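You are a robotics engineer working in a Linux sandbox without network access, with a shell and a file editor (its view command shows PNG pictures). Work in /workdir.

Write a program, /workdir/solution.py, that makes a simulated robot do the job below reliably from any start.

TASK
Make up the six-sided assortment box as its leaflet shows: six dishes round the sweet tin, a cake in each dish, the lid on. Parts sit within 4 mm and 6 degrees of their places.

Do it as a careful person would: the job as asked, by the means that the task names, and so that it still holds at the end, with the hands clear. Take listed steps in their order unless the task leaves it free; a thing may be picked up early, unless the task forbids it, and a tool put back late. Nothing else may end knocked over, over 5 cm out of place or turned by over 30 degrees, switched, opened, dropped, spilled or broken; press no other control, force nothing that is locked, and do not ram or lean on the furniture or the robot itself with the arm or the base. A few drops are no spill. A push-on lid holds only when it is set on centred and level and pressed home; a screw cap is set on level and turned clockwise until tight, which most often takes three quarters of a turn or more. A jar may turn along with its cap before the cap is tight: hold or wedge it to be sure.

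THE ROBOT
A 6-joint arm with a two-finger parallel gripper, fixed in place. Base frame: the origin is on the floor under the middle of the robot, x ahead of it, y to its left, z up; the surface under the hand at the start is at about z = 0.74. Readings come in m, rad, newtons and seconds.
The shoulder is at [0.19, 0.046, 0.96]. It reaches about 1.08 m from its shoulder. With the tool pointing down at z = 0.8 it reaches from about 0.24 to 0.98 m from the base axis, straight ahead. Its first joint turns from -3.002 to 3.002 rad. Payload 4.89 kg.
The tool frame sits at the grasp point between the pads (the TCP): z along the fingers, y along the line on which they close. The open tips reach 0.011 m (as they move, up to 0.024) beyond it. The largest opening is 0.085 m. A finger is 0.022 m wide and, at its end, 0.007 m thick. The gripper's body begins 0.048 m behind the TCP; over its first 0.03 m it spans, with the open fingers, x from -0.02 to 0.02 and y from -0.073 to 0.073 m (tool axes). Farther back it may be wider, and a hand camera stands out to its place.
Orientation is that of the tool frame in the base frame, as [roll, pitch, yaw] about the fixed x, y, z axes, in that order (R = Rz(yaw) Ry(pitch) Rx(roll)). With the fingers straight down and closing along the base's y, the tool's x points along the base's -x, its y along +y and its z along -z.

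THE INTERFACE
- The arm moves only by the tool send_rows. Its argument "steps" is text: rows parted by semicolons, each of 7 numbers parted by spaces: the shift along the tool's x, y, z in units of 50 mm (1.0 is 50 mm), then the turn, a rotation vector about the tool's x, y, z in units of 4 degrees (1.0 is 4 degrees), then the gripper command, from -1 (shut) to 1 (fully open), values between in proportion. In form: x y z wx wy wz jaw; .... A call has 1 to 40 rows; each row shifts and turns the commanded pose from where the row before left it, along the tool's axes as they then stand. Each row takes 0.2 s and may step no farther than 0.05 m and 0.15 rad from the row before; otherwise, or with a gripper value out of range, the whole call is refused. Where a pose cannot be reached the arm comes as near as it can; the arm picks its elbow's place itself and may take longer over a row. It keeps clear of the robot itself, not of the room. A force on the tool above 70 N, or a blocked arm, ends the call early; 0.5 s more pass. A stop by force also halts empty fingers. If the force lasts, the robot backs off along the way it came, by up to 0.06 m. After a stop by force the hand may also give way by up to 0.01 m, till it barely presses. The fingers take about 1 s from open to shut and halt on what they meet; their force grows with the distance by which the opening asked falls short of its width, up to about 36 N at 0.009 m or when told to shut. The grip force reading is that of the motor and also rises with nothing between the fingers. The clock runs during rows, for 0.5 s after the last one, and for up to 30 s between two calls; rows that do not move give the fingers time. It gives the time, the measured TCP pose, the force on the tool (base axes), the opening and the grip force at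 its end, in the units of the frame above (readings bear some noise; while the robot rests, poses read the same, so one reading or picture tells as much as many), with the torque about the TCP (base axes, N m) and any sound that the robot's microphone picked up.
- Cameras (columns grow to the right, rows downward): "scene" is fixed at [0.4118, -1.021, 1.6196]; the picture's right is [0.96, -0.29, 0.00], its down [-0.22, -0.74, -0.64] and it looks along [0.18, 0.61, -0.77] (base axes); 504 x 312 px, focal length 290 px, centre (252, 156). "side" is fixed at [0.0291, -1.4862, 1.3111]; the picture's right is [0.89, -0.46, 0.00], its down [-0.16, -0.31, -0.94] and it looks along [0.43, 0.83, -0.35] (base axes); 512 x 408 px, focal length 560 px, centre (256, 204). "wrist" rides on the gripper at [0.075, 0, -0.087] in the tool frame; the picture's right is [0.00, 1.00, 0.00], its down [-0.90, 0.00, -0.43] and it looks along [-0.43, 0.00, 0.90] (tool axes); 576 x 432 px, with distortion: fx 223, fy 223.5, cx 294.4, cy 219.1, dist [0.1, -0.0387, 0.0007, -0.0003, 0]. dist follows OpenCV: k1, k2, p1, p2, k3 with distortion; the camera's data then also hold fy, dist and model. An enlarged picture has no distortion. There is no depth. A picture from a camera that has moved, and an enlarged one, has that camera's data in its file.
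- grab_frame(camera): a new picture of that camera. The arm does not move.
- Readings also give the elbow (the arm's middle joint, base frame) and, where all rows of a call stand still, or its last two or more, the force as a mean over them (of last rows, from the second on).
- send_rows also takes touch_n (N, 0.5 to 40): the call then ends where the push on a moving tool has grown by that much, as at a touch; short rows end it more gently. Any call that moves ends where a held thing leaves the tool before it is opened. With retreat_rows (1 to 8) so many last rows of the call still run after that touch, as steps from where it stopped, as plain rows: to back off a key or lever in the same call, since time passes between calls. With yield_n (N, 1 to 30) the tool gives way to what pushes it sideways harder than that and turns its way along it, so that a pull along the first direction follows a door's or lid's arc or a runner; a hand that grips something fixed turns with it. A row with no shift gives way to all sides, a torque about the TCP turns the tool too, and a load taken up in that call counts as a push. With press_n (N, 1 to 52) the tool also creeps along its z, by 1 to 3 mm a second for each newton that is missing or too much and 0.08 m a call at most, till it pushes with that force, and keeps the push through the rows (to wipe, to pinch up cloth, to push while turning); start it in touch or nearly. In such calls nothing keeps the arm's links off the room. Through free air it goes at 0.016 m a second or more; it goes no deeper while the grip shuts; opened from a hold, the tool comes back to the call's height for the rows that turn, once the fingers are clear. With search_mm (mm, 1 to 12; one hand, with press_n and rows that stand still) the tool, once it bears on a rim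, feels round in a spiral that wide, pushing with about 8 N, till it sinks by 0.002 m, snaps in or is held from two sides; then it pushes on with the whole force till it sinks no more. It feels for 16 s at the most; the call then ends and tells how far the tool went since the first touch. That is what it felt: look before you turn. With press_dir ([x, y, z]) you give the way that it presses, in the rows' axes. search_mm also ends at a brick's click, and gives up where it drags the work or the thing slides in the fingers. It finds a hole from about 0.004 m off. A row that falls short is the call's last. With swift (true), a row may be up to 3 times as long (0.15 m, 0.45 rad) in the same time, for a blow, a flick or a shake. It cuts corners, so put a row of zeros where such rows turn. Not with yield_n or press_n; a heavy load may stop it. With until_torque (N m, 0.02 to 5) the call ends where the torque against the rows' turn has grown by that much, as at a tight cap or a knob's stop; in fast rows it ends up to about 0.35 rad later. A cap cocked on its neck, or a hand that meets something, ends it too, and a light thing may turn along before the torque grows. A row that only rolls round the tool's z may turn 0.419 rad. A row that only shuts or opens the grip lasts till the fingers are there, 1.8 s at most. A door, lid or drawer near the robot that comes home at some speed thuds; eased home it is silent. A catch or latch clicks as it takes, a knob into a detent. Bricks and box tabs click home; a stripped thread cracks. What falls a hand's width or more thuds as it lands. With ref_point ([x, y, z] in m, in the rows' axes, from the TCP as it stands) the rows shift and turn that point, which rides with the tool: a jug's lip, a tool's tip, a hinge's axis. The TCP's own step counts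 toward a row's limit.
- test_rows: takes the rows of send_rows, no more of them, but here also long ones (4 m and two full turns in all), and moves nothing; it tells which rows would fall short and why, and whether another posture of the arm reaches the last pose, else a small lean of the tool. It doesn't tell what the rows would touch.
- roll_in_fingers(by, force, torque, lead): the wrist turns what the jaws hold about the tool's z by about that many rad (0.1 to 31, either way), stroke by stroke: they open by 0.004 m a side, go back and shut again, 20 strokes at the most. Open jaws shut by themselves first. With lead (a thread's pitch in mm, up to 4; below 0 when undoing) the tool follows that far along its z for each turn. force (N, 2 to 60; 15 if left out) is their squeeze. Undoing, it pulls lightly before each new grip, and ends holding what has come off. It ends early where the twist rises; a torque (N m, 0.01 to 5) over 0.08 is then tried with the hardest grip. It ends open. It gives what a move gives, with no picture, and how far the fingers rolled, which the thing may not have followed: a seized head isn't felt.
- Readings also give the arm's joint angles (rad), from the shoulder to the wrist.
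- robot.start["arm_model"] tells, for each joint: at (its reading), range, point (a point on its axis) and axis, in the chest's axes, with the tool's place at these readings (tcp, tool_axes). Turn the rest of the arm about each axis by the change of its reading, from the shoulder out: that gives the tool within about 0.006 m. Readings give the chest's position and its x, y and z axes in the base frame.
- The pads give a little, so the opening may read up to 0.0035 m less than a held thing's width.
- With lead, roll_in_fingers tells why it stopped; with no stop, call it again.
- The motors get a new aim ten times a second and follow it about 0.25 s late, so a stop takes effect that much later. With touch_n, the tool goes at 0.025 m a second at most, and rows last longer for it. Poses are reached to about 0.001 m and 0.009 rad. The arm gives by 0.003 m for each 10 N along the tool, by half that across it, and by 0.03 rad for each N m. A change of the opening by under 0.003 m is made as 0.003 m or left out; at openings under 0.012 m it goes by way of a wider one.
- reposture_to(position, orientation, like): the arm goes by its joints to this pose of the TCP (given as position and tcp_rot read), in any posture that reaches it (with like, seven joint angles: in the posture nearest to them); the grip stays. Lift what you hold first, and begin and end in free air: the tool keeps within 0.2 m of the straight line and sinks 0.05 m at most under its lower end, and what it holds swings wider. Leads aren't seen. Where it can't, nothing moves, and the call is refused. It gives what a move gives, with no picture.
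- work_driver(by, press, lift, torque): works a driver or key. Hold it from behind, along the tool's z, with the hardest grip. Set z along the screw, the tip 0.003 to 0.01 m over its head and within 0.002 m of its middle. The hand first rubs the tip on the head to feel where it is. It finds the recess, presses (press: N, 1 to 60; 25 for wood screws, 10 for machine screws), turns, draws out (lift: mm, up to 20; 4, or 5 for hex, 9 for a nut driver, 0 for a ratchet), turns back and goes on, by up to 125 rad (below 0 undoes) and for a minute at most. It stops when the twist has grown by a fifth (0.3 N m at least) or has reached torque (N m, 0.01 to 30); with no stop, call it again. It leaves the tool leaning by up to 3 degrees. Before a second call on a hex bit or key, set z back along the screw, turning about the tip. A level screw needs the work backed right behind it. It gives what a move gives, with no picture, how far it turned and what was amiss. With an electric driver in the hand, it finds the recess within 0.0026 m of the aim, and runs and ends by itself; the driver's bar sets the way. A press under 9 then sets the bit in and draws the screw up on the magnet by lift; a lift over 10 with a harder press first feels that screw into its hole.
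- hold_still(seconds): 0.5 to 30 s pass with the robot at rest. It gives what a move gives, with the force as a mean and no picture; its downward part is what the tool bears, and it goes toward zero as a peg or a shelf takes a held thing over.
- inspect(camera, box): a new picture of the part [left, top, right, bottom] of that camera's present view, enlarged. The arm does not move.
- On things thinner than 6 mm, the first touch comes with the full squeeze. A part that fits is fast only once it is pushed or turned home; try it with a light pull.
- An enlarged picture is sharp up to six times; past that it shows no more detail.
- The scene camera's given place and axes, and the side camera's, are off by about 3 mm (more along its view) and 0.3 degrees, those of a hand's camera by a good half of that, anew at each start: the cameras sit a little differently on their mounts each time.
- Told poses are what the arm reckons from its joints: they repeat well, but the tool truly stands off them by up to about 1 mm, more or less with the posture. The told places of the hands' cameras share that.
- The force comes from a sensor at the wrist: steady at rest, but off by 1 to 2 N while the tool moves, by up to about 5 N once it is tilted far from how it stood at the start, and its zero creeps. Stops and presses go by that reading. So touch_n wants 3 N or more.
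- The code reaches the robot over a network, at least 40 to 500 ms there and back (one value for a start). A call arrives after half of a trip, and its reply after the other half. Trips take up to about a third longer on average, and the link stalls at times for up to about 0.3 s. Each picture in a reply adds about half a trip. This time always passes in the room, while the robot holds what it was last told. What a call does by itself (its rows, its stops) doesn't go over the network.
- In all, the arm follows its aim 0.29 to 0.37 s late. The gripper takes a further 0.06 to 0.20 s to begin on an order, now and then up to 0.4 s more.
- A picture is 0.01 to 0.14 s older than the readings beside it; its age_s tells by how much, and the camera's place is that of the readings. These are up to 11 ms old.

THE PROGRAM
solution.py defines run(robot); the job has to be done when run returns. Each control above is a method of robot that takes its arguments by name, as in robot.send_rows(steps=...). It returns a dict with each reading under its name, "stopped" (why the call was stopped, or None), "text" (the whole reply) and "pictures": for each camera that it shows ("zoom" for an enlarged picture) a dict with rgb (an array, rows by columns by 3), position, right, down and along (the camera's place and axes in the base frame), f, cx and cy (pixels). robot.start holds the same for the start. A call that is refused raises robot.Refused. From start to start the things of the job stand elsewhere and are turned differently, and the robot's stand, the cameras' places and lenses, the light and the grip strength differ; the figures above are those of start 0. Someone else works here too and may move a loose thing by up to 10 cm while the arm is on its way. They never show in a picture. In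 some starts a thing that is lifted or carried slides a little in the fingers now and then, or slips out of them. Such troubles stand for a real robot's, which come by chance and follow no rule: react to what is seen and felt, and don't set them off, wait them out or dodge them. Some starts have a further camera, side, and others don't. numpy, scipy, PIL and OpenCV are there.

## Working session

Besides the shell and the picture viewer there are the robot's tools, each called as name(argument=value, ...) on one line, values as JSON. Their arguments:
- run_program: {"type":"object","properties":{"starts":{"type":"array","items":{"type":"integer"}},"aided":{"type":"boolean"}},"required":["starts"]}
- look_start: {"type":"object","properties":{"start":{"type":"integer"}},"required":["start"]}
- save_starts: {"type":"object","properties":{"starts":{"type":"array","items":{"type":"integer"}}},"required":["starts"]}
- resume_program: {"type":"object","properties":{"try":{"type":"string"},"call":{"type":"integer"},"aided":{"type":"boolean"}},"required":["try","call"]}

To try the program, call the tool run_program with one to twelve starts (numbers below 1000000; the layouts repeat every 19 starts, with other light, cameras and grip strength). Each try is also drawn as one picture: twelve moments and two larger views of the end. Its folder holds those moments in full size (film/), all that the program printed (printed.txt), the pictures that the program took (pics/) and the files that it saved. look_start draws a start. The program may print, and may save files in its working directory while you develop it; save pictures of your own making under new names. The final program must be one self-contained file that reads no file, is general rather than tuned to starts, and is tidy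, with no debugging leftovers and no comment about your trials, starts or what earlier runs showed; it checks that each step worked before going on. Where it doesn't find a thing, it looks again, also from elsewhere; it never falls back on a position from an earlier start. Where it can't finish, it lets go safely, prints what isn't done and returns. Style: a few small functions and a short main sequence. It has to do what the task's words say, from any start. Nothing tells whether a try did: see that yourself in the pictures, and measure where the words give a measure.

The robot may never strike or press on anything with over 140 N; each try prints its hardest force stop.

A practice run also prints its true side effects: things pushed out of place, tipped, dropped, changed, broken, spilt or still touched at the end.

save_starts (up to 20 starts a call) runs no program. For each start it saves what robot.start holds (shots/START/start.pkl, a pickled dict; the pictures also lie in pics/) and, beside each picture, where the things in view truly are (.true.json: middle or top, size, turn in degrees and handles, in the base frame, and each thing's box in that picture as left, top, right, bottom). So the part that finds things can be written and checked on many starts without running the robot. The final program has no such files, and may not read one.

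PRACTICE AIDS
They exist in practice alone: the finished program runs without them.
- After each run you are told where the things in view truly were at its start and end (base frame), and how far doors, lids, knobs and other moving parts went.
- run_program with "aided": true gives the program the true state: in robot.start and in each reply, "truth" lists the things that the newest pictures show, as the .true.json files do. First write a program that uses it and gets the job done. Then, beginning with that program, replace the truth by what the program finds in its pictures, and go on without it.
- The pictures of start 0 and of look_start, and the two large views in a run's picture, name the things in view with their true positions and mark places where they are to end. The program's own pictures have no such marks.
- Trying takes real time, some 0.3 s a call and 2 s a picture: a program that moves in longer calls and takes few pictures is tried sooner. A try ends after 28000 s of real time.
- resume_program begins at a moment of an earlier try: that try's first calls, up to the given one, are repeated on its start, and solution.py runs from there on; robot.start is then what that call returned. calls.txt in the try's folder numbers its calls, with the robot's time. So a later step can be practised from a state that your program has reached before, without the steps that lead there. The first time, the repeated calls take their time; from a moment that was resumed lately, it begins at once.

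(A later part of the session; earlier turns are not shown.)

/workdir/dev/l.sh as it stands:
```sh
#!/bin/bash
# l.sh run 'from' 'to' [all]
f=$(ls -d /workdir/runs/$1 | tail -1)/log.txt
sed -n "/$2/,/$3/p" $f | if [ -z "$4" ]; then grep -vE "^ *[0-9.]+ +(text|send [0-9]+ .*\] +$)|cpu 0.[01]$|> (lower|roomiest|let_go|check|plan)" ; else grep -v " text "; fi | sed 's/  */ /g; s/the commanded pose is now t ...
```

```bash
cd /workdir && W=150 dev/l.sh 019_start25 '> fill 7' '> seat' all | grep send; W=150 dev/l.sh 019_start26 '> fill 7' '> seat' all | grep send; awk '$0 ~ /4[12][0-9]\./' runs/019_start25/calls.txt | cut -c1-100 | head -30; head -3 runs/019_start26/calls.txt | cut -c1-200
```

```text
 421.8 send 9 [625 -428 z133.0 h-1.05 l0.00 r0.00] gap 85/85.3 F0.1 err [ 0.4 -0.9 -0.7] [-1.5 -1.4 1.6] f [0.4 0. 0.3] 
 425.4 send 7 [587 -364 z71.2 h-0.79 l0.00 r0.00] gap 60/60.5 F0.0 err [0.2 0.5 0.4] [3.8 3.3 1.8] f [ 0. -0.1 0.1] 
 428.3 send 7 [587 -364 z46.5 h-0.79 l0.00 r0.00] gap 60/60.5 F0.1 err [-0.4 -0.4 0.2] [-1. -3.2 1.8] f [0.3 0. 0.7] T 
 430.6 send 1 [587 -364 z46.5 h-0.79 l0.00 r0.00] gap 37/39.7 F6.6 err [-0.3 -0.5 -0.1] [-1. -3.2 -0.2] f [0.4 0.3 1.5] STOP stopped in row 1: the hel
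 431.9 send 1 [587 -365 z46.4 h-0.79 l0.00 r0.00] gap 37/44.0 F1.4 err [0. 0.1 0.2] [-0. -0. 0.] f [0.4 0.2 0.6] STOP stopped in row 1: the held thing
 433.1 send 1 [587 -365 z46.6 h-0.79 l0.00 r0.00] gap 37/38.1 F2.0 err [0. 0. 0.3] [-0. -0. 0.] f [0.7 0. 1.3] 
 434.2 send 1 [587 -365 z46.6 h-0.79 l0.00 r0.00] gap 37/38.1 F2.2 err [0. 0. 0.3] [-0. -0. 0.] f [0.7 0. 1.6] 
 436.2 send 5 [587 -364 z86.0 h-0.79 l0.00 r0.00] gap 37/38.1 F1.8 err [-0.2 0.1 0.1] [-1. -3.2 -0.2] f [ 1. 0.1 -1. ] 
 666.1 send 9 [823 -257 z141.2 h1.83 l0.00 r0.00] gap 85/85.3 F0.0 err [ 0.2 -0.3 -0.5] [-1.7 6.4 1. ] f [ 0.5 -0.2 0.2] 
 668.7 send 5 [784 -194 z141.2 h1.83 l0.00 r0.00] gap 85/85.3 F0.1 err [-0.4 0.6 0.8] [ 2.3 -1. -2. ] f [ 1.2 -0.7 -0.3] 
 673.4 send 15 [450 -570 z133.0 h1.57 l0.00 r0.00] gap 85/85.3 F0.1 err [ 0.8 -0.7 -0.4] [ 0. -1.6 3.8] f [ 0.2 -0.8 0.3] 
 676.7 send 6 [451 -647 z67.0 h1.57 l0.00 r0.00] gap 60/60.5 F0.0 err [-0.5 -0.5 -0.1] [-0. -1.6 -5.2] f [0.9 0. 0.8] 
 679.5 send 7 [450 -647 z40.5 h1.57 l0.00 r0.00] gap 60/60.5 F0.2 err [0.2 0. 0.8] [-0. 0.6 2.8] f [ 0.4 -0.2 0.1] T 
 681.9 send 1 [450 -647 z40.5 h1.57 l0.00 r0.00] gap 37/39.1 F1.6 err [ 0.2 -0.1 0.3] [ 0. -1.6 1.8] f [0.2 0.2 0.4] STOP stopped in row 1: the held t
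 683.8 send 1 [451 -647 z40.8 h1.57 l0.00 r-0.00] gap 37/38.4 F6.8 err [0. 0. 0.4] [-0. 0. 0.] f [ 0.1 -0.1 0.7] 
 685.8 send 5 [450 -647 z86.0 h1.57 l0.00 r0.00] gap 37/37.2 F3.2 err [0.1 0.2 0. ] [ 0. -1.6 1.8] f [ 0.8 0.1 -0.6] 
 707.7 send 9 [823 -257 z141.2 h1.83 l0.00 r0.00] gap 85/85.3 F0.0 err [ 0.2 0.5 -0.8] [1. 4. 2.] f [-0.1 0.3 0.9] 
 710.4 send 5 [783 -195 z141.4 h1.83 l0.00 r0.00] gap 85/85.3 F0.0 err [0.1 0.4 0.2] [-2.3 1. 2. ] f [ 1. -0.2 0.2] 
 714.4 send 7 [804 -259 z75.9 h1.57 l-0.03 r-0.00] gap 60/60.1 F0.1 err [-0.5 -0.4 0.6] [-0. -1.5 -2.2] f [0.1 0.3 0.3] 
 717.2 send 7 [804 -263 z51.0 h1.57 l-0.03 r-0.00] gap 60/60.1 F0.0 err [ 0.1 0. -0.9] [-0. -1.5 -2.2] f [0.8 0.2 0.7] T 
 719.7 send 1 [804 -263 z51.0 h1.57 l-0.03 r-0.00] gap 37/38.4 F2.4 err [ 0. 0. -0.9] [-0. -1.5 -2.2] f [0.7 0.4 0.3] STOP stopped in row 1: the held 
 720.9 send 1 [804 -263 z50.1 h1.57 l-0.03 r-0.00] gap 37/37.5 F1.2 err [ 0. 0.1 -0.1] [-0. 0. -0.] f [ 0.6 0.5 -0.4] STOP stopped in row 1: the held 
 722.1 send 1 [804 -262 z50.0 h1.57 l-0.03 r-0.00] gap 37/37.5 F0.5 err [-0.1 0. -0.2] [-0. 0. -0.] f [ 0.4 0.5 -0.3] 
 724.1 send 5 [804 -263 z87.0 h1.57 l-0.03 r-0.00] gap 37/37.5 F0.6 err [0.2 0. 0.1] [-0. -1.5 -2.2] f [ 0.5 0.5 -0.7] 
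 725.2 send 1 [804 -263 z87.1 h1.57 l-0.03 r-0.00] gap 37/37.5 F1.2 err [ 0. 0. -0.1] [-0. 0. -0.] f [ 0.4 0.2 -0.8] 
 726.4 send 1 [804 -263 z87.1 h1.57 l-0.03 r-0.00] gap 37/37.5 F1.0 err [ 0. 0. -0.1] [-0. 0. -0.] f [ 0.5 0.4 -0.8] 
 728.1 send 4 [804 -262 z79.8 h1.57 l-0.03 r-0.00] gap 37/37.5 F0.9 err [-0.4 0.7 -0.3] [-0. -2. 0.1] f [0.4 0.1 0.4] 
 731.3 send 11 [804 -262 z49.8 h1.57 l-0.03 r-0.00] gap 37/37.5 F1.1 err [-0.7 -0.7 0. ] [ 0. 0. -0.] f [ 0.9 -0.1 0.1] T 
 732.9 send 1 [804 -262 z49.8 h1.57 l-0.03 r-0.00] gap 51/51.5 F0.1 err [-0.7 -0.7 0.1] [ 0. 0. -0.] f [ 0.9 -0.2 0.4] 
 734.0 send 1 [804 -262 z49.8 h1.57 l-0.03 r-0.00] gap 51/51.5 F0.1 err [-0.7 -0.6 0.1] [ 0. 0. -0.] f [0.6 0. 0.6] 
 735.8 send 4 [804 -262 z99.8 h1.57 l-0.03 r-0.00] gap 51/51.5 F0.1 err [-0.1 -0.7 0. ] [ 0. 0. -0.] f [ 0.8 0.2 -0.1] 
 738.2 send 7 [769 -308 z213.0 h1.57 l0.00 r0.00] gap 85/85.3 F0.1 err [ 0.2 -0.5 0.1] [-2. 3.6 -2.2] f [0.6 0.7 0.1] 
 741.6 send 7 [804 -192 z142.0 h1.57 l0.00 r0.00] gap 85/85.3 F0.1 err [-0.6 -0.2 -0.2] [ 3. -1.6 3.8] f [ 0.5 -0.2 0.8] 
 744.5 send 7 [804 -246 z252.0 h1.57 l0.00 r0.00] gap 85/85.3 F0.1 err [ 0.1 -0.1 0.4] [-4. 1.6 0.8] f [ 0.6 0.2 -0.5] 
 747.1 send 5 [769 -308 z213.0 h1.57 l0.00 r0.00] gap 85/85.3 F0.0 err [ 0.5 -0. -0.1] [ 2. -1.6 3.8] f [0.5 0.3 0.1] 
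 750.1 send 6 [770 -308 z380.0 h1.57 l0.00 r-0.00] gap 85/85.3 F0.1 err [-0.2 0.8 -0.4] [ 0. -2. -0.] f [ 0.5 -0.2 -0.6] 
 753.5 send 12 [716 179 z380.0 h1.84 l-0.15 r-0.00] gap 85/85.3 F0.0 err [2. 0.1 0.7] [-0.4 1.5 -8.1] f [0.4 0.6 0. ] 
 756.1 send 6 [740 -10 z380.0 h1.56 l-0.15 r0.00] gap 85/85.3 F0.1 err [ 1.1 -1.1 -0.3] [0. 1.6 4.9] f [ 0.2 0.7 -0.4] 
 758.8 send 6 [711 -197 z380.0 h1.28 l-0.15 r0.00] gap 85/85.3 F0.1 err [-0.3 0.7 -0.2] [1. 3.4 0.6] f [-0.5 0.8 0.3] 
 761.4 send 6 [631 -369 z380.0 h1.00 l-0.15 r0.00] gap 85/85.3 F0.2 err [-0.1 0.3 0.2] [ 2.3 -5.7 0.6] f [0.7 0.2 0.1] 
 764.1 send 6 [507 -513 z380.0 h0.72 l-0.15 r-0.00] gap 85/85.3 F0.1 err [-0.3 0.2 -0.4] [ 1.4 3.8 -3.4] f [-0.9 0.5 -0.4] 
 766.7 send 6 [347 -616 z380.0 h0.44 l-0.15 r0.00] gap 85/85.3 F0.1 err [ 0.3 -0.6 1. ] [-2.8 -4.6 3.8] f [-0.3 -0.4 0.1] 
 774.9 send 19 [787 -318 z213.0 h0.52 l0.00 r0.00] gap 85/85.3 F0.0 err [ 0.2 -1.5 -1.9] [ 1.1 5.3 -4. ] f [ 0.5 -0.4 0. ] 
 778.0 send 6 [787 -320 z380.0 h0.52 l-0.00 r0.00] gap 85/85.3 F0.0 err [-1.1 0.9 0.3] [-0.9 -0.5 0. ] f [ 0.6 0.3 -0.6] 
 781.3 send 11 [431 -570 z380.0 h0.58 l-0.15 r0.00] gap 85/85.3 F0.0 err [ 0.6 -1. -0.1] [-0.8 -5.3 1.5] f [-0.5 0. 0. ] 
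 784.0 send 6 [574 -445 z380.0 h0.86 l-0.15 r0.00] gap 85/85.3 F0.0 err [ 0.7 0.5 -1.5] [-4.1 1.4 -2.8] f [ 0.4 -0.2 0.3] 
 786.6 send 6 [677 -286 z380.0 h1.14 l-0.15 r0.00] gap 85/85.3 F0.0 err [-0.4 0.3 0.4] [-0.3 4.1 -0.5] f [-0.1 0.1 -0.7] 
 789.2 send 6 [732 -104 z380.0 h1.42 l-0.15 r0.00] gap 85/85.3 F0.0 err [-0.9 0.3 1.1] [ 3.4 -4.1 4.5] f [-0.7 0.3 -0.4] 
 792.0 send 6 [735 85 z380.0 h1.70 l-0.15 r0.00] gap 85/85.3 F0.0 err [-0.3 -0.2 -0.1] [2.8 1.9 1.8] f [ 1. 0.7 -0.1] 
 794.6 send 6 [685 268 z380.0 h1.98 l-0.15 r0.00] gap 85/85.3 F0.1 err [ 1.1 0.4 -1.2] [-4.4 -2.5 -7.9] f [0.1 0.3 0.5] 
 803.1 send 20 [759 -311 z213.0 h2.09 l0.00 r0.00] gap 85/85.3 F0.0 err [ 2.9 -0.6 0.5] [-2.5 0.4 2.2] f [0.2 0.1 0.4] 
 806.2 send 6 [762 -311 z380.0 h2.10 l-0.00 r0.00] gap 85/85.3 F0.0 err [-0.1 0.2 -0.4] [ 0. 0. -0.] f [ 0.6 -0.1 -0.8] 
 809.4 send 11 [727 132 z380.0 h1.77 l-0.15 r0.00] gap 85/85.3 F0.2 err [-0.8 -0.5 1. ] [ 2.7 -3.1 4.2] f [0.4 0.2 0. ] 
 812.0 send 6 [738 -58 z380.0 h1.49 l-0.15 r0.00] gap 85/85.3 F0.1 err [-0.3 -0.4 0.2] [-1.5 5.7 -3.2] f [0.1 0.7 0. ] 
 814.7 send 6 [695 -243 z380.0 h1.21 l-0.15 r0.00] gap 85/85.3 F0.1 err [ 0.1 -0.2 -0.1] [ 0.6 -4. 0.2] f [0.5 0.6 0. ] 
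 817.3 send 6 [603 -409 z380.0 h0.93 l-0.15 r0.00] gap 85/85.3 F0.1 err [0.1 0.1 0.3] [ 2.2 -2.1 -1.3] f [0.2 0.6 0.2] 
 820.0 send 6 [469 -543 z380.0 h0.65 l-0.15 r0.00] gap 85/85.3 F0.1 err [ 0.6 -0.5 0.3] [-3.7 2.2 1.9] f [-0.5 0. 0.5] 
 822.7 send 6 [303 -635 z380.0 h0.37 l-0.15 r0.00] gap 85/85.3 F0.1 err [-0.3 0.1 1.1] [ 2.5 -2.2 4.5] f [-0.2 0.5 0.2] 
 827.8 send 4 [303 -635 z431.1 h0.37 l-0.15 r0.00] gap 85/85.3 F0.0 err [ 0.6 0.4 -0.6] [-0.4 0.9 -0. ] f [-0.3 0. -0.1] 
 833.0 send 21 [789 -324 z213.0 h0.26 l0.00 r0.00] gap 85/85.3 F0.1 err [ 1.1 -1.9 -2.6] [-1.2 6.9 -0.2] f [ 0.4 -0.6 0.3] 
 835.8 send 4 [789 -323 z213.0 h0.26 l0.00 r0.00] gap 85/85.3 F0.1 err [-0.3 -0.3 -0.3] [-0.2 -5.2 -0.2] f [ 0.4 -0.2 0.7] 
 838.9 send 6 [789 -324 z380.0 h0.26 l0.01 r-0.00] gap 85/85.3 F0.0 err [ 0.2 0.1 -0.1] [-0. -0. -0.] f [ 0.3 -0.5 -0.3] 
 842.6 send 14 [716 179 z380.0 h1.84 l-0.15 r0.00] gap 85/85.3 F0.1 err [2.3 0.1 1.2] [ 1.8 1.1 -3.9] f [ 0.6 0.1 -0.2] 
 845.4 send 6 [740 -10 z380.0 h1.56 l-0.15 r0.00] gap 85/85.3 F0.0 err [ 0.6 -0.6 -0.3] [-1.9 3.6 -0.4] f [0.4 1.2 0. ] 
 848.0 send 6 [711 -197 z380.0 h1.28 l-0.15 r0.00] gap 85/85.3 F0.2 err [-0.3 0.6 -0.3] [1.1 0.3 1.1] f [-0.4 0.7 0.6] 
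 850.6 send 6 [631 -369 z380.0 h1.00 l-0.15 r0.00] gap 85/85.3 F0.1 err [0.1 0.3 0.4] [ 0.9 1.3 -0.1] f [ 0.3 1.6 -0.6] 
 853.2 send 6 [507 -513 z380.0 h0.72 l-0.15 r0.00] gap 85/85.3 F0.1 err [ 0. -0.9 -0.5] [0.3 0.3 2.1] f [ 0. 0.1 -0.1] 
 855.8 send 6 [347 -616 z380.0 h0.44 l-0.15 r0.00] gap 85/85.3 F0.2 err [-0.5 0.8 -0.3] [ 1.5 -7. -3.6] f [0.2 0.9 0.1] 
 864.0 send 19 [787 -318 z213.0 h0.52 l0.00 r0.00] gap 85/85.3 F0.1 err [-0.9 0.8 -2.9] [-5.6 2.5 2. ] f [0.4 0.2 0.8] 
 867.1 send 6 [786 -318 z380.0 h0.53 l-0.01 r-0.00] gap 85/85.3 F0.0 err [-0.4 -0.9 0.1] [-0. -0. 0.] f [ 0.9 0. -0.3] 
 870.3 send 11 [431 -570 z380.0 h0.58 l-0.15 r0.00] gap 85/85.3 F0.0 err [ 0.3 -0.2 -0.3] [ 5.2 -1.4 3.1] f [-0.3 0.8 0.2] 
 873.0 send 6 [574 -445 z380.0 h0.86 l-0.15 r0.00] gap 85/85.3 F0.1 err [ 0.8 0.4 -0.3] [ 2.1 5.5 -1.2] f [-0.6 0. 0.4] 
 875.6 send 6 [677 -286 z380.0 h1.14 l-0.15 r0.00] gap 85/85.3 F0.0 err [ 0.4 -1. -0.6] [-3.3 -2.4 -3.8] f [-0.4 0.1 0.5] 
 878.2 send 6 [732 -104 z380.0 h1.42 l-0.15 r0.00] gap 85/85.3 F0.1 err [-0.7 0.3 -0.2] [-1.9 0.9 -1.5] f [ 0.4 -0.1 0.6] 
 880.8 send 6 [735 86 z380.0 h1.70 l-0.15 r0.00] gap 85/85.3 F0.0 err [-0.5 -0.3 -0.4] [ 0.1 -0.6 2.7] f [0. 0.3 0.4] 
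 883.5 send 6 [685 269 z380.0 h1.98 l-0.15 r0.00] gap 85/85.3 F0.0 err [ 0. 0. -0.1] [-1.4 3.3 2.1] f [0.8 0.2 0.3] 
 892.0 send 20 [759 -310 z213.0 h2.09 l0.00 r0.00] gap 85/85.3 F0.2 err [-0.3 0.6 -0.3] [-1.7 -5.1 -1.8] f [ 1.2 -0.1 0.1] 
 895.2 send 6 [759 -310 z380.0 h2.09 l-0.00 r-0.00] gap 85/85.3 F0.1 err [-0.5 -0.6 0.4] [-0.9 -0.5 0. ] f [ 0.9 0.8 -0.6] 
 898.4 send 11 [727 132 z380.0 h1.77 l-0.15 r0.00] gap 85/85.3 F0.0 err [-0.1 0.2 1.7] [ 4.4 -1.7 -1.2] f [-0.2 0.1 -0.1] 
 901.0 send 6 [738 -57 z380.0 h1.49 l-0.15 r0.00] gap 85/85.3 F0.0 err [ 0.9 -0.5 -0.3] [5.3 3.1 1.9] f [ 0.5 1.2 -0.3] 
 903.6 send 6 [695 -242 z380.0 h1.21 l-0.15 r0.00] gap 85/85.3 F0.1 err [-0.2 0.6 1.5] [-5.6 4.9 -4. ] f [0.5 0.6 0.1] 
 906.3 send 6 [604 -409 z380.0 h0.93 l-0.15 r0.00] gap 85/85.3 F0.1 err [-0.1 -1. -0.9] [-0.4 -0.5 2.5] f [0.4 0.9 0. ] 
 908.9 send 6 [469 -543 z380.0 h0.65 l-0.15 r0.00] gap 85/85.3 F0.1 err [0.2 0.4 0. ] [ 3. -6.5 3.6] f [ 0.2 0.5 -0.1] 
 911.5 send 6 [303 -635 z380.0 h0.37 l-0.15 r0.00] gap 85/85.3 F0.1 err [-0.1 0.2 0.5] [-0.8 -2.4 -3.4] f [ 0. -0.1 0.8] 
 917.0 send 4 [303 -635 z430.5 h0.36 l-0.15 r-0.00] gap 85/85.3 F0.1 err [-0.1 0.4 0.2] [-0.7 1.9 2. ] f [-0.1 -0.3 0.1] 
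 922.2 send 21 [789 -324 z213.0 h0.26 l0.00 r0.00] gap 85/85.3 F0.1 err [-0.5 0.3 -2.3] [-4. 1. 3.8] f [ 0.9 -0.1 0.4] 
 925.0 send 4 [789 -323 z213.0 h0.26 l0.00 r0.00] gap 85/85.3 F0.0 err [-0.9 -0.1 -0.3] [ 1.7 7.7 -5.2] f [-0.1 0.2 -0.3] 
 928.1 send 6 [788 -324 z380.0 h0.26 l-0.01 r0.00] gap 85/85.3 F0.0 err [-0.4 0.1 0.3] [ 0. -0. 0.] f [ 0.7 0.2 -1. ] 
 931.8 send 14 [716 179 z380.0 h1.84 l-0.15 r0.00] gap 85/85.3 F0.1 err [-1.5 -0.6 0.2] [-3.4 -2.6 3.3] f [1.5 0. 0. ] 
 934.4 send 6 [740 -10 z380.0 h1.56 l-0.15 r0.00] gap 85/85.3 F0.0 err [ 0.1 0.3 -0.5] [ 2. -1.6 0.3] f [0.6 1. 0.3] 
 937.1 send 6 [711 -197 z380.0 h1.28 l-0.15 r0.00] gap 85/85.3 F0.1 err [ 0.1 -0.4 -1.1] [ 0.7 2.5 -1.3] f [0.5 0.9 0.2] 
 939.7 send 6 [631 -369 z380.0 h1.00 l-0.15 r0.00] gap 85/85.3 F0.1 err [-0. 0.3 -0.1] [ 5.6 -4.3 3.2] f [0.2 0.7 0.4] 
 942.3 send 6 [507 -513 z380.0 h0.72 l-0.15 r0.00] gap 85/85.3 F0.1 err [-0.2 0.3 0.6] [-1.2 -1. -4.7] f [0. 0.7 0.1] 
 944.9 send 6 [347 -616 z380.0 h0.44 l-0.15 r0.00] gap 85/85.3 F0.1 err [-0.5 -0.4 0.9] [-7.6 0.9 6.1] f [-0.2 0.5 0.3] 
 953.4 send 19 [787 -318 z213.0 h0.52 l0.00 r0.00] gap 85/85.3 F0.2 err [ 1. -1.1 0.5] [ 6.7 1.6 -3. ] f [0.6 0.1 0.5] 
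 956.5 send 6 [788 -320 z380.0 h0.52 l0.00 r0.01] gap 85/85.3 F0.1 err [1. 0.5 0.2] [-0. -0. 0.] f [ 0.9 0.1 -1.4] 
 959.7 send 11 [431 -570 z380.0 h0.58 l-0.15 r-0.00] gap 85/85.3 F0.0 err [-1. 0.2 0.5] [-1.6 1.4 0.9] f [0.4 0.3 0.4] 
 962.3 send 6 [574 -445 z380.0 h0.86 l-0.15 r0.00] gap 85/85.3 F0.0 err [ 1.4 0.1 -0.2] [-2.1 -5.5 -4.4] f [-0.6 -0.1 -0.1] 
 965.0 send 6 [677 -286 z380.0 h1.14 l-0.15 r0.00] gap 85/85.3 F0.1 err [-1.1 0.7 0.6] [-2.1 2.7 2.5] f [-0.1 -0.4 0.4] 
 967.6 send 6 [732 -104 z380.0 h1.42 l-0.15 r0.00] gap 85/85.3 F0.1 err [ 0.2 -0.2 0. ] [-2. -0.1 -0.2] f [ 0.6 -0.7 0.1] 
 970.2 send 6 [735 85 z380.0 h1.70 l-0.15 r0.00] gap 85/85.3 F0.1 err [-0.3 0.2 1.6] [ 2.8 1.9 -0.5] f [ 1.1 -0.3 0.5] 
 973.0 send 6 [685 269 z380.0 h1.98 l-0.15 r0.00] gap 85/85.3 F0.1 err [-0.3 -0.6 0. ] [ 0.6 -1.4 -1. ] f [ 1.2 -0.1 -0.1] 
 981.8 send 20 [759 -310 z213.0 h2.09 l0.00 r0.00] gap 85/85.3 F0.0 err [ 1.1 0.5 -0.9] [-0.3 0.5 -1.8] f [ 0.5 -0.4 0.5] 
 984.9 send 6 [760 -310 z380.0 h2.09 l0.00 r0.00] gap 85/85.3 F0.1 err [0. 0. 0.3] [0. 0. 0.] f [ 0.8 0.4 -0.8] 
 988.0 send 11 [727 132 z380.0 h1.77 l-0.15 r0.00] gap 85/85.3 F0.1 err [-1.4 -0.7 0.4] [-1.3 -3.9 0.7] f [ 0.8 -0.1 0.1] 
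 990.6 send 6 [738 -57 z380.0 h1.49 l-0.15 r0.00] gap 85/85.3 F0.2 err [ 0.8 -0.4 -0.5] [7.3 3. 1.7] f [0.3 1.4 0.1] 
 993.3 send 6 [695 -242 z380.0 h1.21 l-0.15 r0.00] gap 85/85.3 F0.1 err [0. 0.3 0.5] [-3.2 2.9 -2.1] f [ 0. 0.5 -0.5] 
 995.9 send 6 [604 -408 z380.0 h0.93 l-0.15 r0.00] gap 85/85.3 F0.0 err [ 0.1 -0.2 0.3] [-0.9 -1.3 5.4] f [0. 0.6 0.4] 
 998.6 send 6 [470 -543 z380.0 h0.65 l-0.15 r0.00] gap 85/85.3 F0.1 err [ 0.1 0.6 -0.8] [-1.6 -3.7 -2.3] f [0.8 0.1 0.3] 
1001.2 send 6 [304 -635 z380.0 h0.37 l-0.15 r0.00] gap 85/85.3 F0.0 err [-0. -0.1 0.5] [ 4.4 -1.5 1.7] f [0.2 0.6 0.3] 
1006.5 send 4 [304 -635 z430.5 h0.37 l-0.15 r0.00] gap 85/85.3 F0.0 err [0. 0.6 0.2] [ 0. -0. 0.] f [0.2 0. 0.3] 
1011.7 send 21 [789 -323 z213.0 h0.26 l0.00 r0.00] gap 85/85.3 F0.1 err [-0.9 -1.2 -2.6] [0.2 5.2 0.8] f [0.3 0.2 0.6] 
1014.5 send 4 [790 -324 z213.0 h0.26 l0.00 r0.00] gap 85/85.3 F0.0 err [1.1 0.3 0.3] [-5.4 -1.4 -7.2] f [ 0.8 0.5 -0.3] 
1017.6 send 6 [791 -323 z380.0 h0.25 l-0.00 r-0.01] gap 85/85.3 F0.0 err [-0.8 -0.3 -0.8] [0. 0. 0.] f [-0.2 0.1 -0.3] 
1021.5 send 14 [716 179 z380.0 h1.84 l-0.15 r0.00] gap 85/85.3 F0.1 err [-2.2 -0.3 1.6] [-1.8 -0.9 7.1] f [0.9 0.3 0. ] 
1024.1 send 6 [740 -10 z380.0 h1.56 l-0.15 r0.00] gap 85/85.3 F0.1 err [-0.6 -0.6 -1.2] [ 5. 0.5 -2.1] f [ 0.6 0.9 -0.1] 
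1026.7 send 6 [711 -197 z380.0 h1.28 l-0.15 r0.00] gap 85/85.3 F0.0 err [ 0. -0.3 0.7] [-0.2 -0.6 1.1] f [0.7 0.5 0.1] 
1029.4 send 6 [631 -369 z380.0 h1.00 l-0.15 r0.00] gap 85/85.3 F0.1 err [-0.2 1. 0.6] [-1.7 3. -0.2] f [ 0. 0.3 -0.1] 
1032.0 send 6 [507 -513 z380.0 h0.72 l-0.15 r0.00] gap 85/85.3 F0.0 err [-0.1 -0.1 -0.6] [0.4 0.4 0.9] f [ 0. 0.1 -0.3] 
1034.6 send 6 [348 -616 z380.0 h0.44 l-0.15 r0.00] gap 85/85.3 F0.1 err [ 0.2 0.3 -0.4] [ 1.5 -7. -2.7] f [-0.3 0.1 0.5] 
1043.1 send 19 [787 -318 z213.0 h0.52 l0.00 r0.00] gap 85/85.3 F0.0 err [-1.2 0.2 -2.3] [-3.1 6.3 -0. ] f [1.2 0.1 0.2] 
1046.2 send 6 [786 -318 z380.0 h0.52 l-0.01 r0.00] gap 85/85.3 F0.0 err [-0.1 0.1 0. ] [-0. 0. -0.] f [ 0. 0.4 -0.9] 
1049.5 send 11 [431 -570 z380.0 h0.58 l-0.15 r0.00] gap 85/85.3 F0.0 err [-0.1 -0.8 -0.9] [-2.7 -4.1 -1.2] f [0.4 0.3 0.4] 
1052.1 send 6 [574 -445 z380.0 h0.86 l-0.15 r0.00] gap 85/85.3 F0.1 err [0.4 0.4 0.2] [2.3 2.7 1.5] f [-0.3 -0.1 0. ] 
< truncated lines 125-208 >
... F0.1 err [ 0. 0.2 -0.3] [ 1.7 1. -0. ] f [ 1. 0.5 -0.3] 
1345.0 send 11 [727 132 z380.0 h1.77 l-0.15 r0.00] gap 85/85.3 F0.1 err [-1.3 0.2 -0.7] [-4.2 0.8 3.2] f [ 0.7 -0.1 -0.1] 
1347.6 send 6 [738 -57 z380.0 h1.49 l-0.15 r0.00] gap 85/85.3 F0.0 err [ 0.6 -0.4 -0.7] [ 5.1 1.1 -2.8] f [ 1.5 0.5 -0.1] 
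1350.3 send 6 [695 -242 z380.0 h1.21 l-0.15 r-0.00] gap 85/85.3 F0.0 err [-0.1 0.1 0.6] [-0.1 -5.9 0.3] f [ 1. 1.3 -0.3] 
1352.9 send 6 [604 -409 z380.0 h0.93 l-0.15 r0.00] gap 85/85.3 F0.1 err [ 0.8 -0.5 0.3] [-3.1 4.3 4.2] f [0.2 0.8 0.5] 
1355.7 send 6 [469 -543 z380.0 h0.65 l-0.15 r0.00] gap 85/85.3 F0.0 err [-0.5 0.2 -0.2] [ 3.5 -3.6 -0.7] f [0.7 0.7 0.3] 
1358.3 send 6 [303 -635 z380.0 h0.37 l-0.15 r0.00] gap 85/85.3 F0.1 err [-0.7 0.4 0.7] [-1.1 3.9 -1.6] f [0.2 0.4 0.2] 
1363.4 send 4 [303 -634 z430.7 h0.36 l-0.15 r0.00] gap 85/85.3 F0.1 err [ 0.9 -0.5 0.3] [-0. 0. -0.] f [0. 0.2 0.1] 
1368.7 send 21 [789 -324 z213.0 h0.26 l0.00 r0.00] gap 85/85.3 F0.0 err [1.1 0.2 0.2] [-2.6 3.4 1.8] f [ 1. 0. -0.3] 
1371.3 send 4 [789 -324 z213.0 h0.26 l0.00 r0.00] gap 85/85.3 F0.0 err [-0.2 -0.2 -0. ] [ 4.5 -2.9 1.8] f [1.2 0. 0.1] 
1374.5 send 6 [789 -324 z380.0 h0.26 l0.00 r0.00] gap 85/85.3 F0.1 err [-0.4 0.7 -0.2] [0. 0. 0.] f [ 1.6 0.2 -0.6] 
1378.2 send 14 [716 179 z380.0 h1.84 l-0.15 r0.00] gap 85/85.3 F0.1 err [ 2. 0.2 -1.9] [-4.3 0.5 -4.3] f [1.1 0.5 0.1] 
1380.9 send 6 [740 -10 z380.0 h1.56 l-0.15 r0.00] gap 85/85.3 F0.1 err [-0.1 -1.3 0.1] [ 0.9 -4.6 -2.4] f [1.3 0.7 0.2] 
1383.5 send 6 [711 -197 z380.0 h1.28 l-0.15 r0.00] gap 85/85.3 F0.0 err [ 0.5 0.5 -0.1] [-0.3 5.9 0.1] f [ 0.7 0.3 -0.1] 
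1386.1 send 6 [631 -369 z380.0 h1.00 l-0.15 r0.00] gap 85/85.3 F0.1 err [0.2 0.2 0.5] [-2.5 -0.2 7.2] f [1. 0.5 0.1] 
1388.8 send 6 [507 -513 z380.0 h0.72 l-0.15 r0.00] gap 85/85.3 F0.0 err [-0.7 0. -0.8] [-1.4 -3.8 -0.5] f [0.4 0.3 0.3] 
1391.4 send 6 [348 -616 z380.0 h0.44 l-0.15 r0.00] gap 85/85.3 F0.1 err [-0.4 0.7 -0.4] [ 9. 0.9 -1.3] f [0.1 0.2 0.4] 
1399.7 send 19 [788 -318 z213.0 h0.52 l0.00 r0.00] gap 85/85.3 F0.0 err [ 0.8 -1.9 -1.7] [-5.6 2.6 -6. ] f [0.6 0.2 0.7] 
1402.8 send 6 [788 -320 z380.0 h0.52 l-0.01 r-0.00] gap 85/85.3 F0.1 err [-0.1 0.3 -0.3] [-1.7 -1. 0. ] f [ 0.6 0.7 -0.1] 
1405.9 send 11 [431 -570 z380.0 h0.58 l-0.15 r0.00] gap 85/85.3 F0.1 err [-0. -1.5 -0.6] [ 0.9 -4.2 3.4] f [0.4 0.2 0.2] 
1408.6 send 6 [574 -445 z380.0 h0.86 l-0.15 r0.00] gap 85/85.3 F0.0 err [ 0.3 0.1 -0.5] [-1.9 0.9 2.3] f [-0.4 -0.1 0.1] 
1411.2 send 6 [677 -286 z380.0 h1.14 l-0.15 r0.00] gap 85/85.3 F0.1 err [ 0.8 -0.3 0.6] [-2. 0.5 0.2] f [0.1 0.6 0.8] 
1413.8 send 6 [732 -105 z380.0 h1.42 l-0.15 r0.00] gap 85/85.3 F0.1 err [-0.1 0.2 1. ] [ 1.5 3.4 -3.4] f [0.2 0.1 0. ] 
1416.4 send 6 [735 85 z380.0 h1.70 l-0.15 r-0.00] gap 85/85.3 F0.0 err [-0.9 -0.3 0.9] [ 4.4 -3. 4.7] f [ 0.3 -0.3 0.3] 
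1419.1 send 6 [685 268 z380.0 h1.98 l-0.15 r0.00] gap 85/85.3 F0.0 err [ 1.4 0.3 -0.1] [ 1.4 4.4 -1.4] f [0.9 0.3 0.4] 
1427.6 send 20 [759 -311 z213.0 h2.09 l0.00 r0.00] gap 85/85.3 F0.1 err [-0.9 -0.2 0.9] [-1.5 -1.4 -1.8] f [1. 0. 0.1] 
1430.7 send 6 [758 -311 z380.0 h2.09 l-0.00 r-0.00] gap 85/85.3 F0.0 err [ 0.3 0. -0.3] [ 0. -0. -0.] f [ 0.8 0.4 -0.3] 
1434.0 send 11 [727 132 z380.0 h1.77 l-0.15 r0.00] gap 85/85.3 F0.1 err [-0.7 0.1 0.5] [-3. -0.2 2.6] f [0.9 0.2 0.1] 
1436.7 send 6 [738 -58 z380.0 h1.49 l-0.15 r0.00] gap 85/85.3 F0.0 err [-0.1 -1.1 -0.5] [ 5. 0.2 -2.4] f [0.5 1.1 0. ] 
1439.3 send 6 [695 -243 z380.0 h1.21 l-0.15 r0.00] gap 85/85.3 F0.1 err [0.1 0.7 0.8] [-3.9 0.9 1.8] f [0.9 1.1 0.8] 
1442.0 send 6 [603 -409 z380.0 h0.93 l-0.15 r0.00] gap 85/85.3 F0.0 err [-0.3 -0.5 -0.7] [0.4 0.5 2.6] f [0.7 0.8 0.6] 
1444.6 send 6 [469 -543 z380.0 h0.65 l-0.15 r0.00] gap 85/85.3 F0.0 err [-0.7 0.8 -0.4] [-0.4 -5.3 -3.8] f [0.2 1.2 0.5] 
1447.2 send 6 [303 -635 z380.0 h0.37 l-0.15 r0.00] gap 85/85.3 F0.0 err [0.2 0.5 0.1] [-2.9 3.2 1.9] f [0. 0.3 0.8] 
1452.3 send 4 [304 -634 z430.1 h0.37 l-0.15 r-0.00] gap 85/85.3 F0.0 err [ 0.7 -0.3 0.4] [-0. -0. 2.] f [-0.1 0.1 -0.3] 
1457.5 send 21 [789 -324 z213.0 h0.26 l0.00 r0.00] gap 85/85.3 F0.0 err [ 0.9 -0.1 2.3] [ 4.9 3.4 -0.2] f [0.5 0.4 0.5] 
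1460.2 send 4 [789 -323 z213.0 h0.26 l0.00 r0.00] gap 85/85.3 F0.1 err [-0.5 0.1 -0.2] [-0.5 -4.3 -0.2] f [0.8 0.8 0.3] 
1463.4 send 6 [789 -323 z380.0 h0.26 l0.00 r-0.00] gap 85/85.3 F0.0 err [ 0.3 -0.2 -0.5] [-0. 0. -0.] f [0.5 0.3 0.1] 
1467.2 send 14 [716 178 z380.0 h1.84 l-0.15 r0.00] gap 85/85.3 F0.1 err [-0.1 -0. 0.1] [ 0.2 -0.6 -0.6] f [ 0.9 -0.4 -0.1] 
1469.8 send 6 [740 -10 z380.0 h1.56 l-0.15 r0.00] gap 85/85.3 F0.1 err [ 0.5 -0.1 0.1] [3. 1.5 2.1] f [0.2 0.6 0.2] 
1472.4 send 6 [711 -197 z380.0 h1.28 l-0.15 r0.00] gap 85/85.3 F0.1 err [-0.6 -0.2 0.6] [-3.4 2.7 -2.9] f [0.2 0.4 0.3] 
1475.1 send 6 [631 -370 z380.0 h1.00 l-0.15 r0.00] gap 85/85.3 F0.1 err [-0.3 -0.1 -0.5] [ 6.7 -2.5 0.1] f [0.7 0.6 0.4] 
1477.8 send 6 [506 -513 z380.0 h0.72 l-0.15 r0.00] gap 85/85.3 F0.1 err [ 0.5 -0.2 1.1] [-6.7 0.8 0. ] f [0.6 1. 0.1] 
1480.5 send 6 [347 -616 z380.0 h0.44 l-0.15 r0.00] gap 85/85.3 F0.0 err [-0.1 0.6 -0.2] [0.4 0.2 0.2] f [0.8 0.2 0. ] 
1488.8 send 19 [787 -319 z213.0 h0.52 l0.00 r0.00] gap 85/85.3 F0.0 err [ 0. -0.4 -0.1] [ 0.5 -2. -4. ] f [1.1 0.2 0.9] 
1491.9 send 6 [788 -319 z380.0 h0.52 l0.00 r-0.00] gap 85/85.3 F0.1 err [0.6 0.9 0.2] [-0.9 -0.5 -0. ] f [ 0.9 0.4 -0.4] 
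1495.1 send 11 [431 -570 z380.0 h0.58 l-0.15 r0.00] gap 85/85.3 F0.1 err [ 1.2 -1.7 0.9] [-1.4 1.5 7.8] f [0.5 0.5 0.1] 
1497.7 send 6 [574 -445 z380.0 h0.86 l-0.15 r0.00] gap 85/85.3 F0.1 err [ 1.1 -0.7 -0.1] [-0.7 5.3 -4.8] f [ 0. -0.2 0.4] 
1500.3 send 6 [677 -286 z380.0 h1.14 l-0.15 r0.00] gap 85/85.3 F0.0 err [-0.9 0.1 0.8] [ 3. -3.1 2.9] f [0.3 0.5 0. ] 
1503.1 send 6 [732 -104 z380.0 h1.42 l-0.15 r0.00] gap 85/85.3 F0.1 err [-0.1 0.6 0. ] [-2.2 -1.2 -1. ] f [ 0.9 0.2 -0.2] 
1505.8 send 6 [735 86 z380.0 h1.70 l-0.15 r0.00] gap 85/85.3 F0.0 err [ 0.1 -0.3 0.5] [-2.2 1.3 -2.5] f [0.9 0.2 0.6] 
1508.4 send 6 [685 269 z380.0 h1.98 l-0.15 r0.00] gap 85/85.3 F0.1 err [ 0.3 -0.1 0.6] [2.1 2.6 4.5] f [1.1 0.5 0.2] 
1517.0 send 20 [759 -311 z213.0 h2.09 l0.00 r0.00] gap 85/85.3 F0.0 err [-0.9 -0.1 -0.9] [ 0.1 -4.1 -5.8] f [1.6 0.2 0.2] 
1520.0 send 6 [758 -311 z380.0 h2.09 l-0.00 r-0.00] gap 85/85.3 F0.0 err [ 0.2 -0.1 0. ] [-0.9 -0.5 0. ] f [1.4 0.2 0.5] 
1523.2 send 11 [727 132 z380.0 h1.77 l-0.15 r0.00] gap 85/85.3 F0.0 err [-1.8 0.2 1.2] [3.6 2.3 3.3] f [ 1.1 0.3 -0.6] 
1525.8 send 6 [738 -58 z380.0 h1.49 l-0.15 r0.00] gap 85/85.3 F0.0 err [-0.1 -0.7 0. ] [-1.9 1.7 0.3] f [0.6 1. 0.1] 
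1528.5 send 6 [695 -243 z380.0 h1.21 l-0.15 r0.00] gap 85/85.3 F0.1 err [ 0.2 -0.1 0.2] [-0.1 -5.9 -0.6] f [0.7 0.6 0.1] 
1531.1 send 6 [603 -409 z380.0 h0.93 l-0.15 r0.00] gap 85/85.3 F0.0 err [-0.2 0.2 -0.1] [0.9 1.3 0.3] f [0.4 0.5 0.6] 
1533.7 send 6 [469 -543 z380.0 h0.65 l-0.15 r0.00] gap 85/85.3 F0.0 err [0.1 0.2 0.4] [ 1.5 -1.4 1.5] f [0.2 0.3 0.2] 
1536.4 send 6 [303 -635 z380.0 h0.37 l-0.15 r-0.00] gap 85/85.3 F0.2 err [ 0.1 -0. 0.6] [-3.3 -1.3 1.1] f [-0.4 0.4 0.4] 
1541.4 send 4 [304 -635 z430.6 h0.37 l-0.15 r-0.00] gap 85/85.3 F0.1 err [ 0.5 -0.2 -0.1] [-0. 0. -0.] f [-0.4 0.1 -0.1] 
1546.6 send 21 [789 -324 z213.0 h0.26 l0.00 r0.00] gap 85/85.3 F0.1 err [ 0.4 -0.8 -0.9] [ 0.8 3.3 -0.2] f [0.7 0.3 1. ] 
1549.4 send 4 [789 -324 z213.0 h0.26 l0.00 r0.00] gap 85/85.3 F0.1 err [ 0.2 -1.1 -0.9] [ 0.8 3.3 -0.2] f [1.1 0.2 0.8] 
1552.4 send 6 [789 -325 z380.0 h0.26 l-0.00 r0.00] gap 85/85.3 F0.1 err [-1. 1.1 0.7] [-0. 0. 0.] f [1.4 0. 0.3] 
1556.2 send 14 [716 178 z380.0 h1.84 l-0.15 r0.00] gap 85/85.3 F0.0 err [ 1.4 0.3 -0.6] [-2.4 -6.4 -0.9] f [1.3 0.2 0.5] 
1558.8 send 6 [740 -10 z380.0 h1.56 l-0.15 r0.00] gap 85/85.3 F0.0 err [-0.7 0. -0.6] [ 3.1 3.5 -0.3] f [0.3 1. 0.6] 
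1561.5 send 6 [711 -197 z380.0 h1.28 l-0.15 r0.00] gap 85/85.3 F0.1 err [0.7 0.1 0.8] [-1.5 2.1 -1. ] f [0.1 0.8 0.2] 
1564.1 send 6 [631 -370 z380.0 h1.00 l-0.15 r0.00] gap 85/85.3 F0.0 err [-0.6 -0.1 -0.3] [0.9 1.3 2. ] f [0.8 0.5 0.4] 
1566.8 send 6 [507 -513 z380.0 h0.72 l-0.15 r0.00] gap 85/85.3 F0.1 err [-0.6 0.1 -0.4] [ 0.9 -1.9 -2.6] f [-0.2 0.1 0.4] 
1569.5 send 6 [347 -616 z380.0 h0.44 l-0.15 r0.00] gap 85/85.3 F0.0 err [ 0.3 0.1 -0.1] [-5. -2.3 -2.9] f [0.4 0.3 0.7] 
1577.8 send 19 [787 -318 z213.0 h0.52 l0.00 r0.00] gap 85/85.3 F0.0 err [-0.5 2.5 0.9] [4.8 2.8 5. ] f [0.7 0.3 1. ] 
1580.9 send 6 [787 -316 z380.0 h0.53 l0.00 r0.01] gap 85/85.3 F0.1 err [-0.7 0.4 -0.2] [-0. -0. -0.] f [ 1.9 0.1 -0.1] 
1584.0 send 11 [431 -570 z380.0 h0.58 l-0.15 r0.00] gap 85/85.3 F0.0 err [-0.1 0.4 0.1] [-3.6 -4.7 -1.2] f [0. 0.6 0.3] 
1586.7 send 6 [574 -445 z380.0 h0.86 l-0.15 r0.00] gap 85/85.3 F0.0 err [ 0.5 -0.2 -0.4] [-0.7 5.3 1.4] f [ 0.1 0. -0.2] 
1589.3 send 6 [677 -286 z380.0 h1.14 l-0.15 r0.00] gap 85/85.3 F0.0 err [ 0.2 -0.1 0. ] [ 1.5 3.2 -0.6] f [ 0.4 -0.2 0.3] 
1591.9 send 6 [732 -104 z380.0 h1.42 l-0.15 r0.00] gap 85/85.3 F0.0 err [-0. 0.6 1.1] [ 2.1 -5.9 -2.2] f [0.3 0. 0.3] 
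1594.6 send 6 [735 85 z380.0 h1.70 l-0.15 r0.00] gap 85/85.3 F0.0 err [-0.5 -0.2 -0.5] [-2.7 5.2 -0.9] f [1.6 0.2 0.3] 
1597.2 send 6 [685 268 z380.0 h1.98 l-0.15 r0.00] gap 85/85.3 F0.0 err [-1.2 -0.8 0.7] [ 1.4 -3.3 1.5] f [1.5 0.3 0.1] 
1605.8 send 20 [759 -311 z213.0 h2.09 l0.00 r0.00] gap 85/85.3 F0.0 err [ 1.7 0.9 -0.5] [ 1.1 -5.8 3.2] f [0.8 0.2 0.4] 
1608.9 send 6 [760 -310 z380.0 h2.10 l-0.00 r-0.01] gap 85/85.3 F0.0 err [ 0.4 -0.1 0. ] [-0. 0. -0.] f [ 0.2 0. -0.4] 
1612.0 send 11 [727 132 z380.0 h1.77 l-0.15 r0.00] gap 85/85.3 F0.1 err [ 1.3 0.2 -0.5] [-3.2 6. -2.8] f [0.8 0. 0.6] 
1614.7 send 6 [738 -57 z380.0 h1.49 l-0.15 r0.00] gap 85/85.3 F0.2 err [-0.4 -0.7 0. ] [ 6.8 -2.2 1.4] f [0.4 1.2 0.1] 
1617.5 send 6 [695 -242 z380.0 h1.21 l-0.15 r0.00] gap 85/85.3 F0.1 err [0.2 0. 0.7] [-6.9 -1.2 1.7] f [0.5 0. 0.6] 
1620.1 send 6 [604 -408 z380.0 h0.93 l-0.15 r0.00] gap 85/85.3 F0.1 err [-0.3 -0.4 0.4] [4.5 1. 1.7] f [0.6 0.4 0. ] 
1622.9 send 6 [470 -543 z380.0 h0.65 l-0.15 r0.00] gap 85/85.3 F0.0 err [-0.8 1.1 0.1] [ 1.3 0.9 -4. ] f [ 0. 0. -0.5] 
1625.5 send 6 [304 -635 z380.0 h0.37 l-0.15 r0.00] gap 85/85.3 F0.0 err [ 0.6 -0.5 0.2] [-0.8 -2.4 0.4] f [0.2 0.1 0.4] 
1630.7 send 4 [304 -635 z430.2 h0.37 l-0.15 r-0.00] gap 85/85.3 F0.1 err [-0.2 0.3 -0. ] [-0.7 1.9 -0. ] f [ 0. 0. -0.6] 
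1635.9 send 21 [789 -324 z213.0 h0.26 l0.00 r0.00] gap 85/85.3 F0.1 err [-0.9 0.9 -1.5] [-1.9 4.7 -0.2] f [ 1. -0.2 1.2] 
1638.6 send 4 [790 -323 z213.0 h0.26 l0.00 r0.00] gap 85/85.3 F0.0 err [ 0.6 -0.8 -0.4] [-0.8 -3.3 -0.2] f [0.8 1. 0.5] 
1641.7 send 6 [790 -324 z380.0 h0.26 l0.00 r-0.00] gap 85/85.3 F0.0 err [-0.7 0.7 0.4] [ 0. -0. 0.] f [ 0.8 0.1 -0.6] 
1645.5 send 14 [716 178 z380.0 h1.84 l-0.15 r0.00] gap 85/85.3 F0.1 err [ 0.8 -0.4 0.2] [-1.8 -0.9 1.3] f [ 1. -0.1 0.2] 
1648.1 send 6 [740 -10 z380.0 h1.56 l-0.15 r0.00] gap 85/85.3 F0.1 err [-0.7 -0.6 -0.7] [ 5. -0.7 2.3] f [ 0.5 0.6 -0.3] 
1650.7 send 6 [711 -197 z380.0 h1.28 l-0.15 r0.00] gap 85/85.3 F0.0 err [-0.8 0.2 1.1] [-5.2 -0.1 -1.5] f [0.8 1.1 0.5] 
1653.3 send 6 [631 -369 z380.0 h1.00 l-0.15 r0.00] gap 85/85.3 F0.0 err [-0.1 0.5 -0.5] [ 0.8 -2.4 1.5] f [ 0.5 0.4 -0.1] 
1656.0 send 6 [507 -513 z380.0 h0.72 l-0.15 r0.00] gap 85/85.3 F0.1 err [-1.1 0.4 0.6] [ 2.5 -0.5 -1. ] f [0.5 0.8 0.2] 
1658.6 send 6 [347 -616 z380.0 h0.44 l-0.15 r0.00] gap 85/85.3 F0.1 err [0. 0.1 0.6] [-0.7 5.2 -2. ] f [0.5 0.1 0.8] 
1666.9 send 19 [787 -319 z213.0 h0.52 l0.00 r0.00] gap 85/85.3 F0.0 err [ 0.2 -0.2 0.6] [-3.7 1.3 -2. ] f [0.6 0.1 0.5] 
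1670.0 send 6 [787 -319 z380.0 h0.52 l-0.00 r-0.00] gap 85/85.3 F0.0 err [ 0. 0.1 -0.7] [-0. -0. 0.] f [0.6 0.7 0.1] 
1673.4 send 11 [431 -570 z380.0 h0.58 l-0.15 r0.00] gap 85/85.3 F0.1 err [-0.2 -0.9 -0.8] [ 5.7 -2.2 4.5] f [0.5 0.5 0.2] 
1676.0 send 6 [574 -445 z380.0 h0.86 l-0.15 r0.00] gap 85/85.3 F0.0 err [ 1.4 -0.2 -0.7] [-4.2 5.8 -4.2] f [-0.1 0.1 0.4] 
1678.6 send 6 [677 -286 z380.0 h1.14 l-0.15 r0.00] gap 85/85.3 F0.0 err [-0.8 -0.1 1.3] [-0.7 -1.4 -1.7] f [-0.3 -0.4 0.1] 
1681.3 send 6 [732 -104 z380.0 h1.42 l-0.15 r0.00] gap 85/85.3 F0.1 err [-0.6 0.4 0. ] [-2.5 -3.2 3.6] f [-0.1 -0.1 0.5] 
1683.9 send 6 [735 85 z380.0 h1.70 l-0.15 r0.00] gap 85/85.3 F0.0 err [ 0.3 -0.1 1.3] [ 1.9 0.6 -2. ] f [ 1.1 -0.3 0.1] 
1686.5 send 6 [685 268 z380.0 h1.98 l-0.15 r-0.00] gap 85/85.3 F0.0 err [-0.6 -0.1 -0.1] [2.1 2.6 1.8] f [ 1.2 -0.1 0.4] 
1695.1 send 20 [759 -311 z213.0 h2.09 l0.00 r0.00] gap 85/85.3 F0.0 err [ 0. -0.3 0.2] [-0.9 -2.4 -4.8] f [0.7 0.3 0.6] 
1698.2 send 6 [759 -311 z380.0 h2.09 l-0.00 r-0.00] gap 85/85.3 F0.0 err [0.2 0.1 0.3] [ 0. 0. -0.] f [1.1 0.4 0.4] 
1701.3 send 11 [727 132 z380.0 h1.77 l-0.15 r0.00] gap 85/85.3 F0.0 err [-1.2 -0.1 0.9] [ 1.1 -5.4 1.9] f [1. 0.2 0.6] 
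1704.0 send 6 [738 -57 z380.0 h1.49 l-0.15 r0.00] gap 85/85.3 F0.1 err [ 0.3 -0.5 0.3] [0.7 8.5 0.8] f [ 0.8 1.6 -0.2] 
1706.6 send 6 [695 -242 z380.0 h1.21 l-0.15 r0.00] gap 85/85.3 F0.1 err [ 0. -0.5 -0.3] [-4.2 -5.4 2.1] f [0. 0.9 0.1] 
1709.3 send 6 [604 -408 z380.0 h0.93 l-0.15 r0.00] gap 85/85.3 F0.0 err [-0.3 1.1 -0.3] [ 0.9 1.3 -0.1] f [0. 0.6 0.4] 
1711.9 send 6 [470 -543 z380.0 h0.65 l-0.15 r0.00] gap 85/85.3 F0.1 err [-0.4 0.1 -0.6] [ 1.7 -1.2 1. ] f [0.3 0.5 0.3] 
1714.5 send 6 [304 -635 z380.0 h0.37 l-0.15 r0.00] gap 85/85.3 F0.0 err [0.5 0.2 1. ] [-2.2 1.3 -1.7] f [0. 0.1 0.5] 
1719.6 send 4 [304 -635 z431.0 h0.36 l-0.15 r-0.00] gap 85/85.3 F0.1 err [-0.3 0. -0.3] [-0.7 1.9 0. ] f [ 0. -0.2 -0.3] 
 278.6 send 10 [493 267 z133.0 h-1.57 l0.00 r0.00] gap 85/85.1 F0.0 err [-0.4 -0.6 0.9] [-2. 2.6 -1.8] f [0.6 0.9 0.3] 
 283.1 send 13 [492 341 z67.0 h-0.52 l0.00 r0.00] gap 60/60.5 F0.0 err [ 0.6 0.5 -0.6] [ 1.4 -0.8 -4. ] f [0.4 0.9 0.6] 
 285.4 send 7 [492 341 z40.6 h-0.52 l0.00 r0.00] gap 60/60.5 F0.0 err [-0.6 -0.2 0.6] [ 1.4 -0.8 5. ] f [0.3 0.7 0.3] T 
 288.1 send 1 [492 341 z40.6 h-0.52 l0.00 r0.00] gap 37/45.3 F0.2 err [-0.6 -0.2 0.1] [ 1.4 -0.8 7. ] f [ 0.2 0.8 -0.1] 
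 288.6 send 1 [492 341 z40.6 h-0.52 l0.00 r0.00] gap 37/39.6 F6.5 err [-0.7 -0.2 0.5] [ 1.4 -0.8 7. ] f [-0.1 0.7 0.6] STOP stopped in row 1: the held
 289.6 send 1 [491 341 z41.1 h-0.52 l-0.00 r0.00] gap 37/38.4 F3.5 err [0. 0. 0.1] [-0. 0. 0.] f [0.1 0.7 0.9] 
 290.5 send 1 [491 341 z41.1 h-0.52 l-0.00 r0.00] gap 37/38.4 F3.5 err [0. 0. 0.1] [-0. 0. 0.] f [-0.1 0.9 0.8] 
 292.3 send 5 [492 341 z86.0 h-0.52 l0.00 r0.00] gap 37/38.4 F3.0 err [-0.3 -0.5 0.1] [ 1.4 -0.8 -2. ] f [ 0.1 0.9 -0.4] 
200 411.1 s send_rows
201 412.7 s send_rows
202 413.9 s send_rows
203 415.9 s send_rows
204 418.5 s send_rows
205 418.8 s inspect
206 421.8 s send_rows
207 422.1 s inspect
208 425.4 s send_rows
209 425.7 s inspect
210 428.3 s send_rows
745 1411.2 s send_rows
746 1411.5 s inspect
747 1413.8 s send_rows
748 1414.1 s inspect
749 1416.4 s send_rows
750 1416.7 s inspect
751 1419.1 s send_rows
752 1419.4 s inspect
753 1427.6 s send_rows
754 1427.9 s inspect
1 0.1 s grab_frame
2 2.0 s send_rows
3 6.4 s send_rows
```

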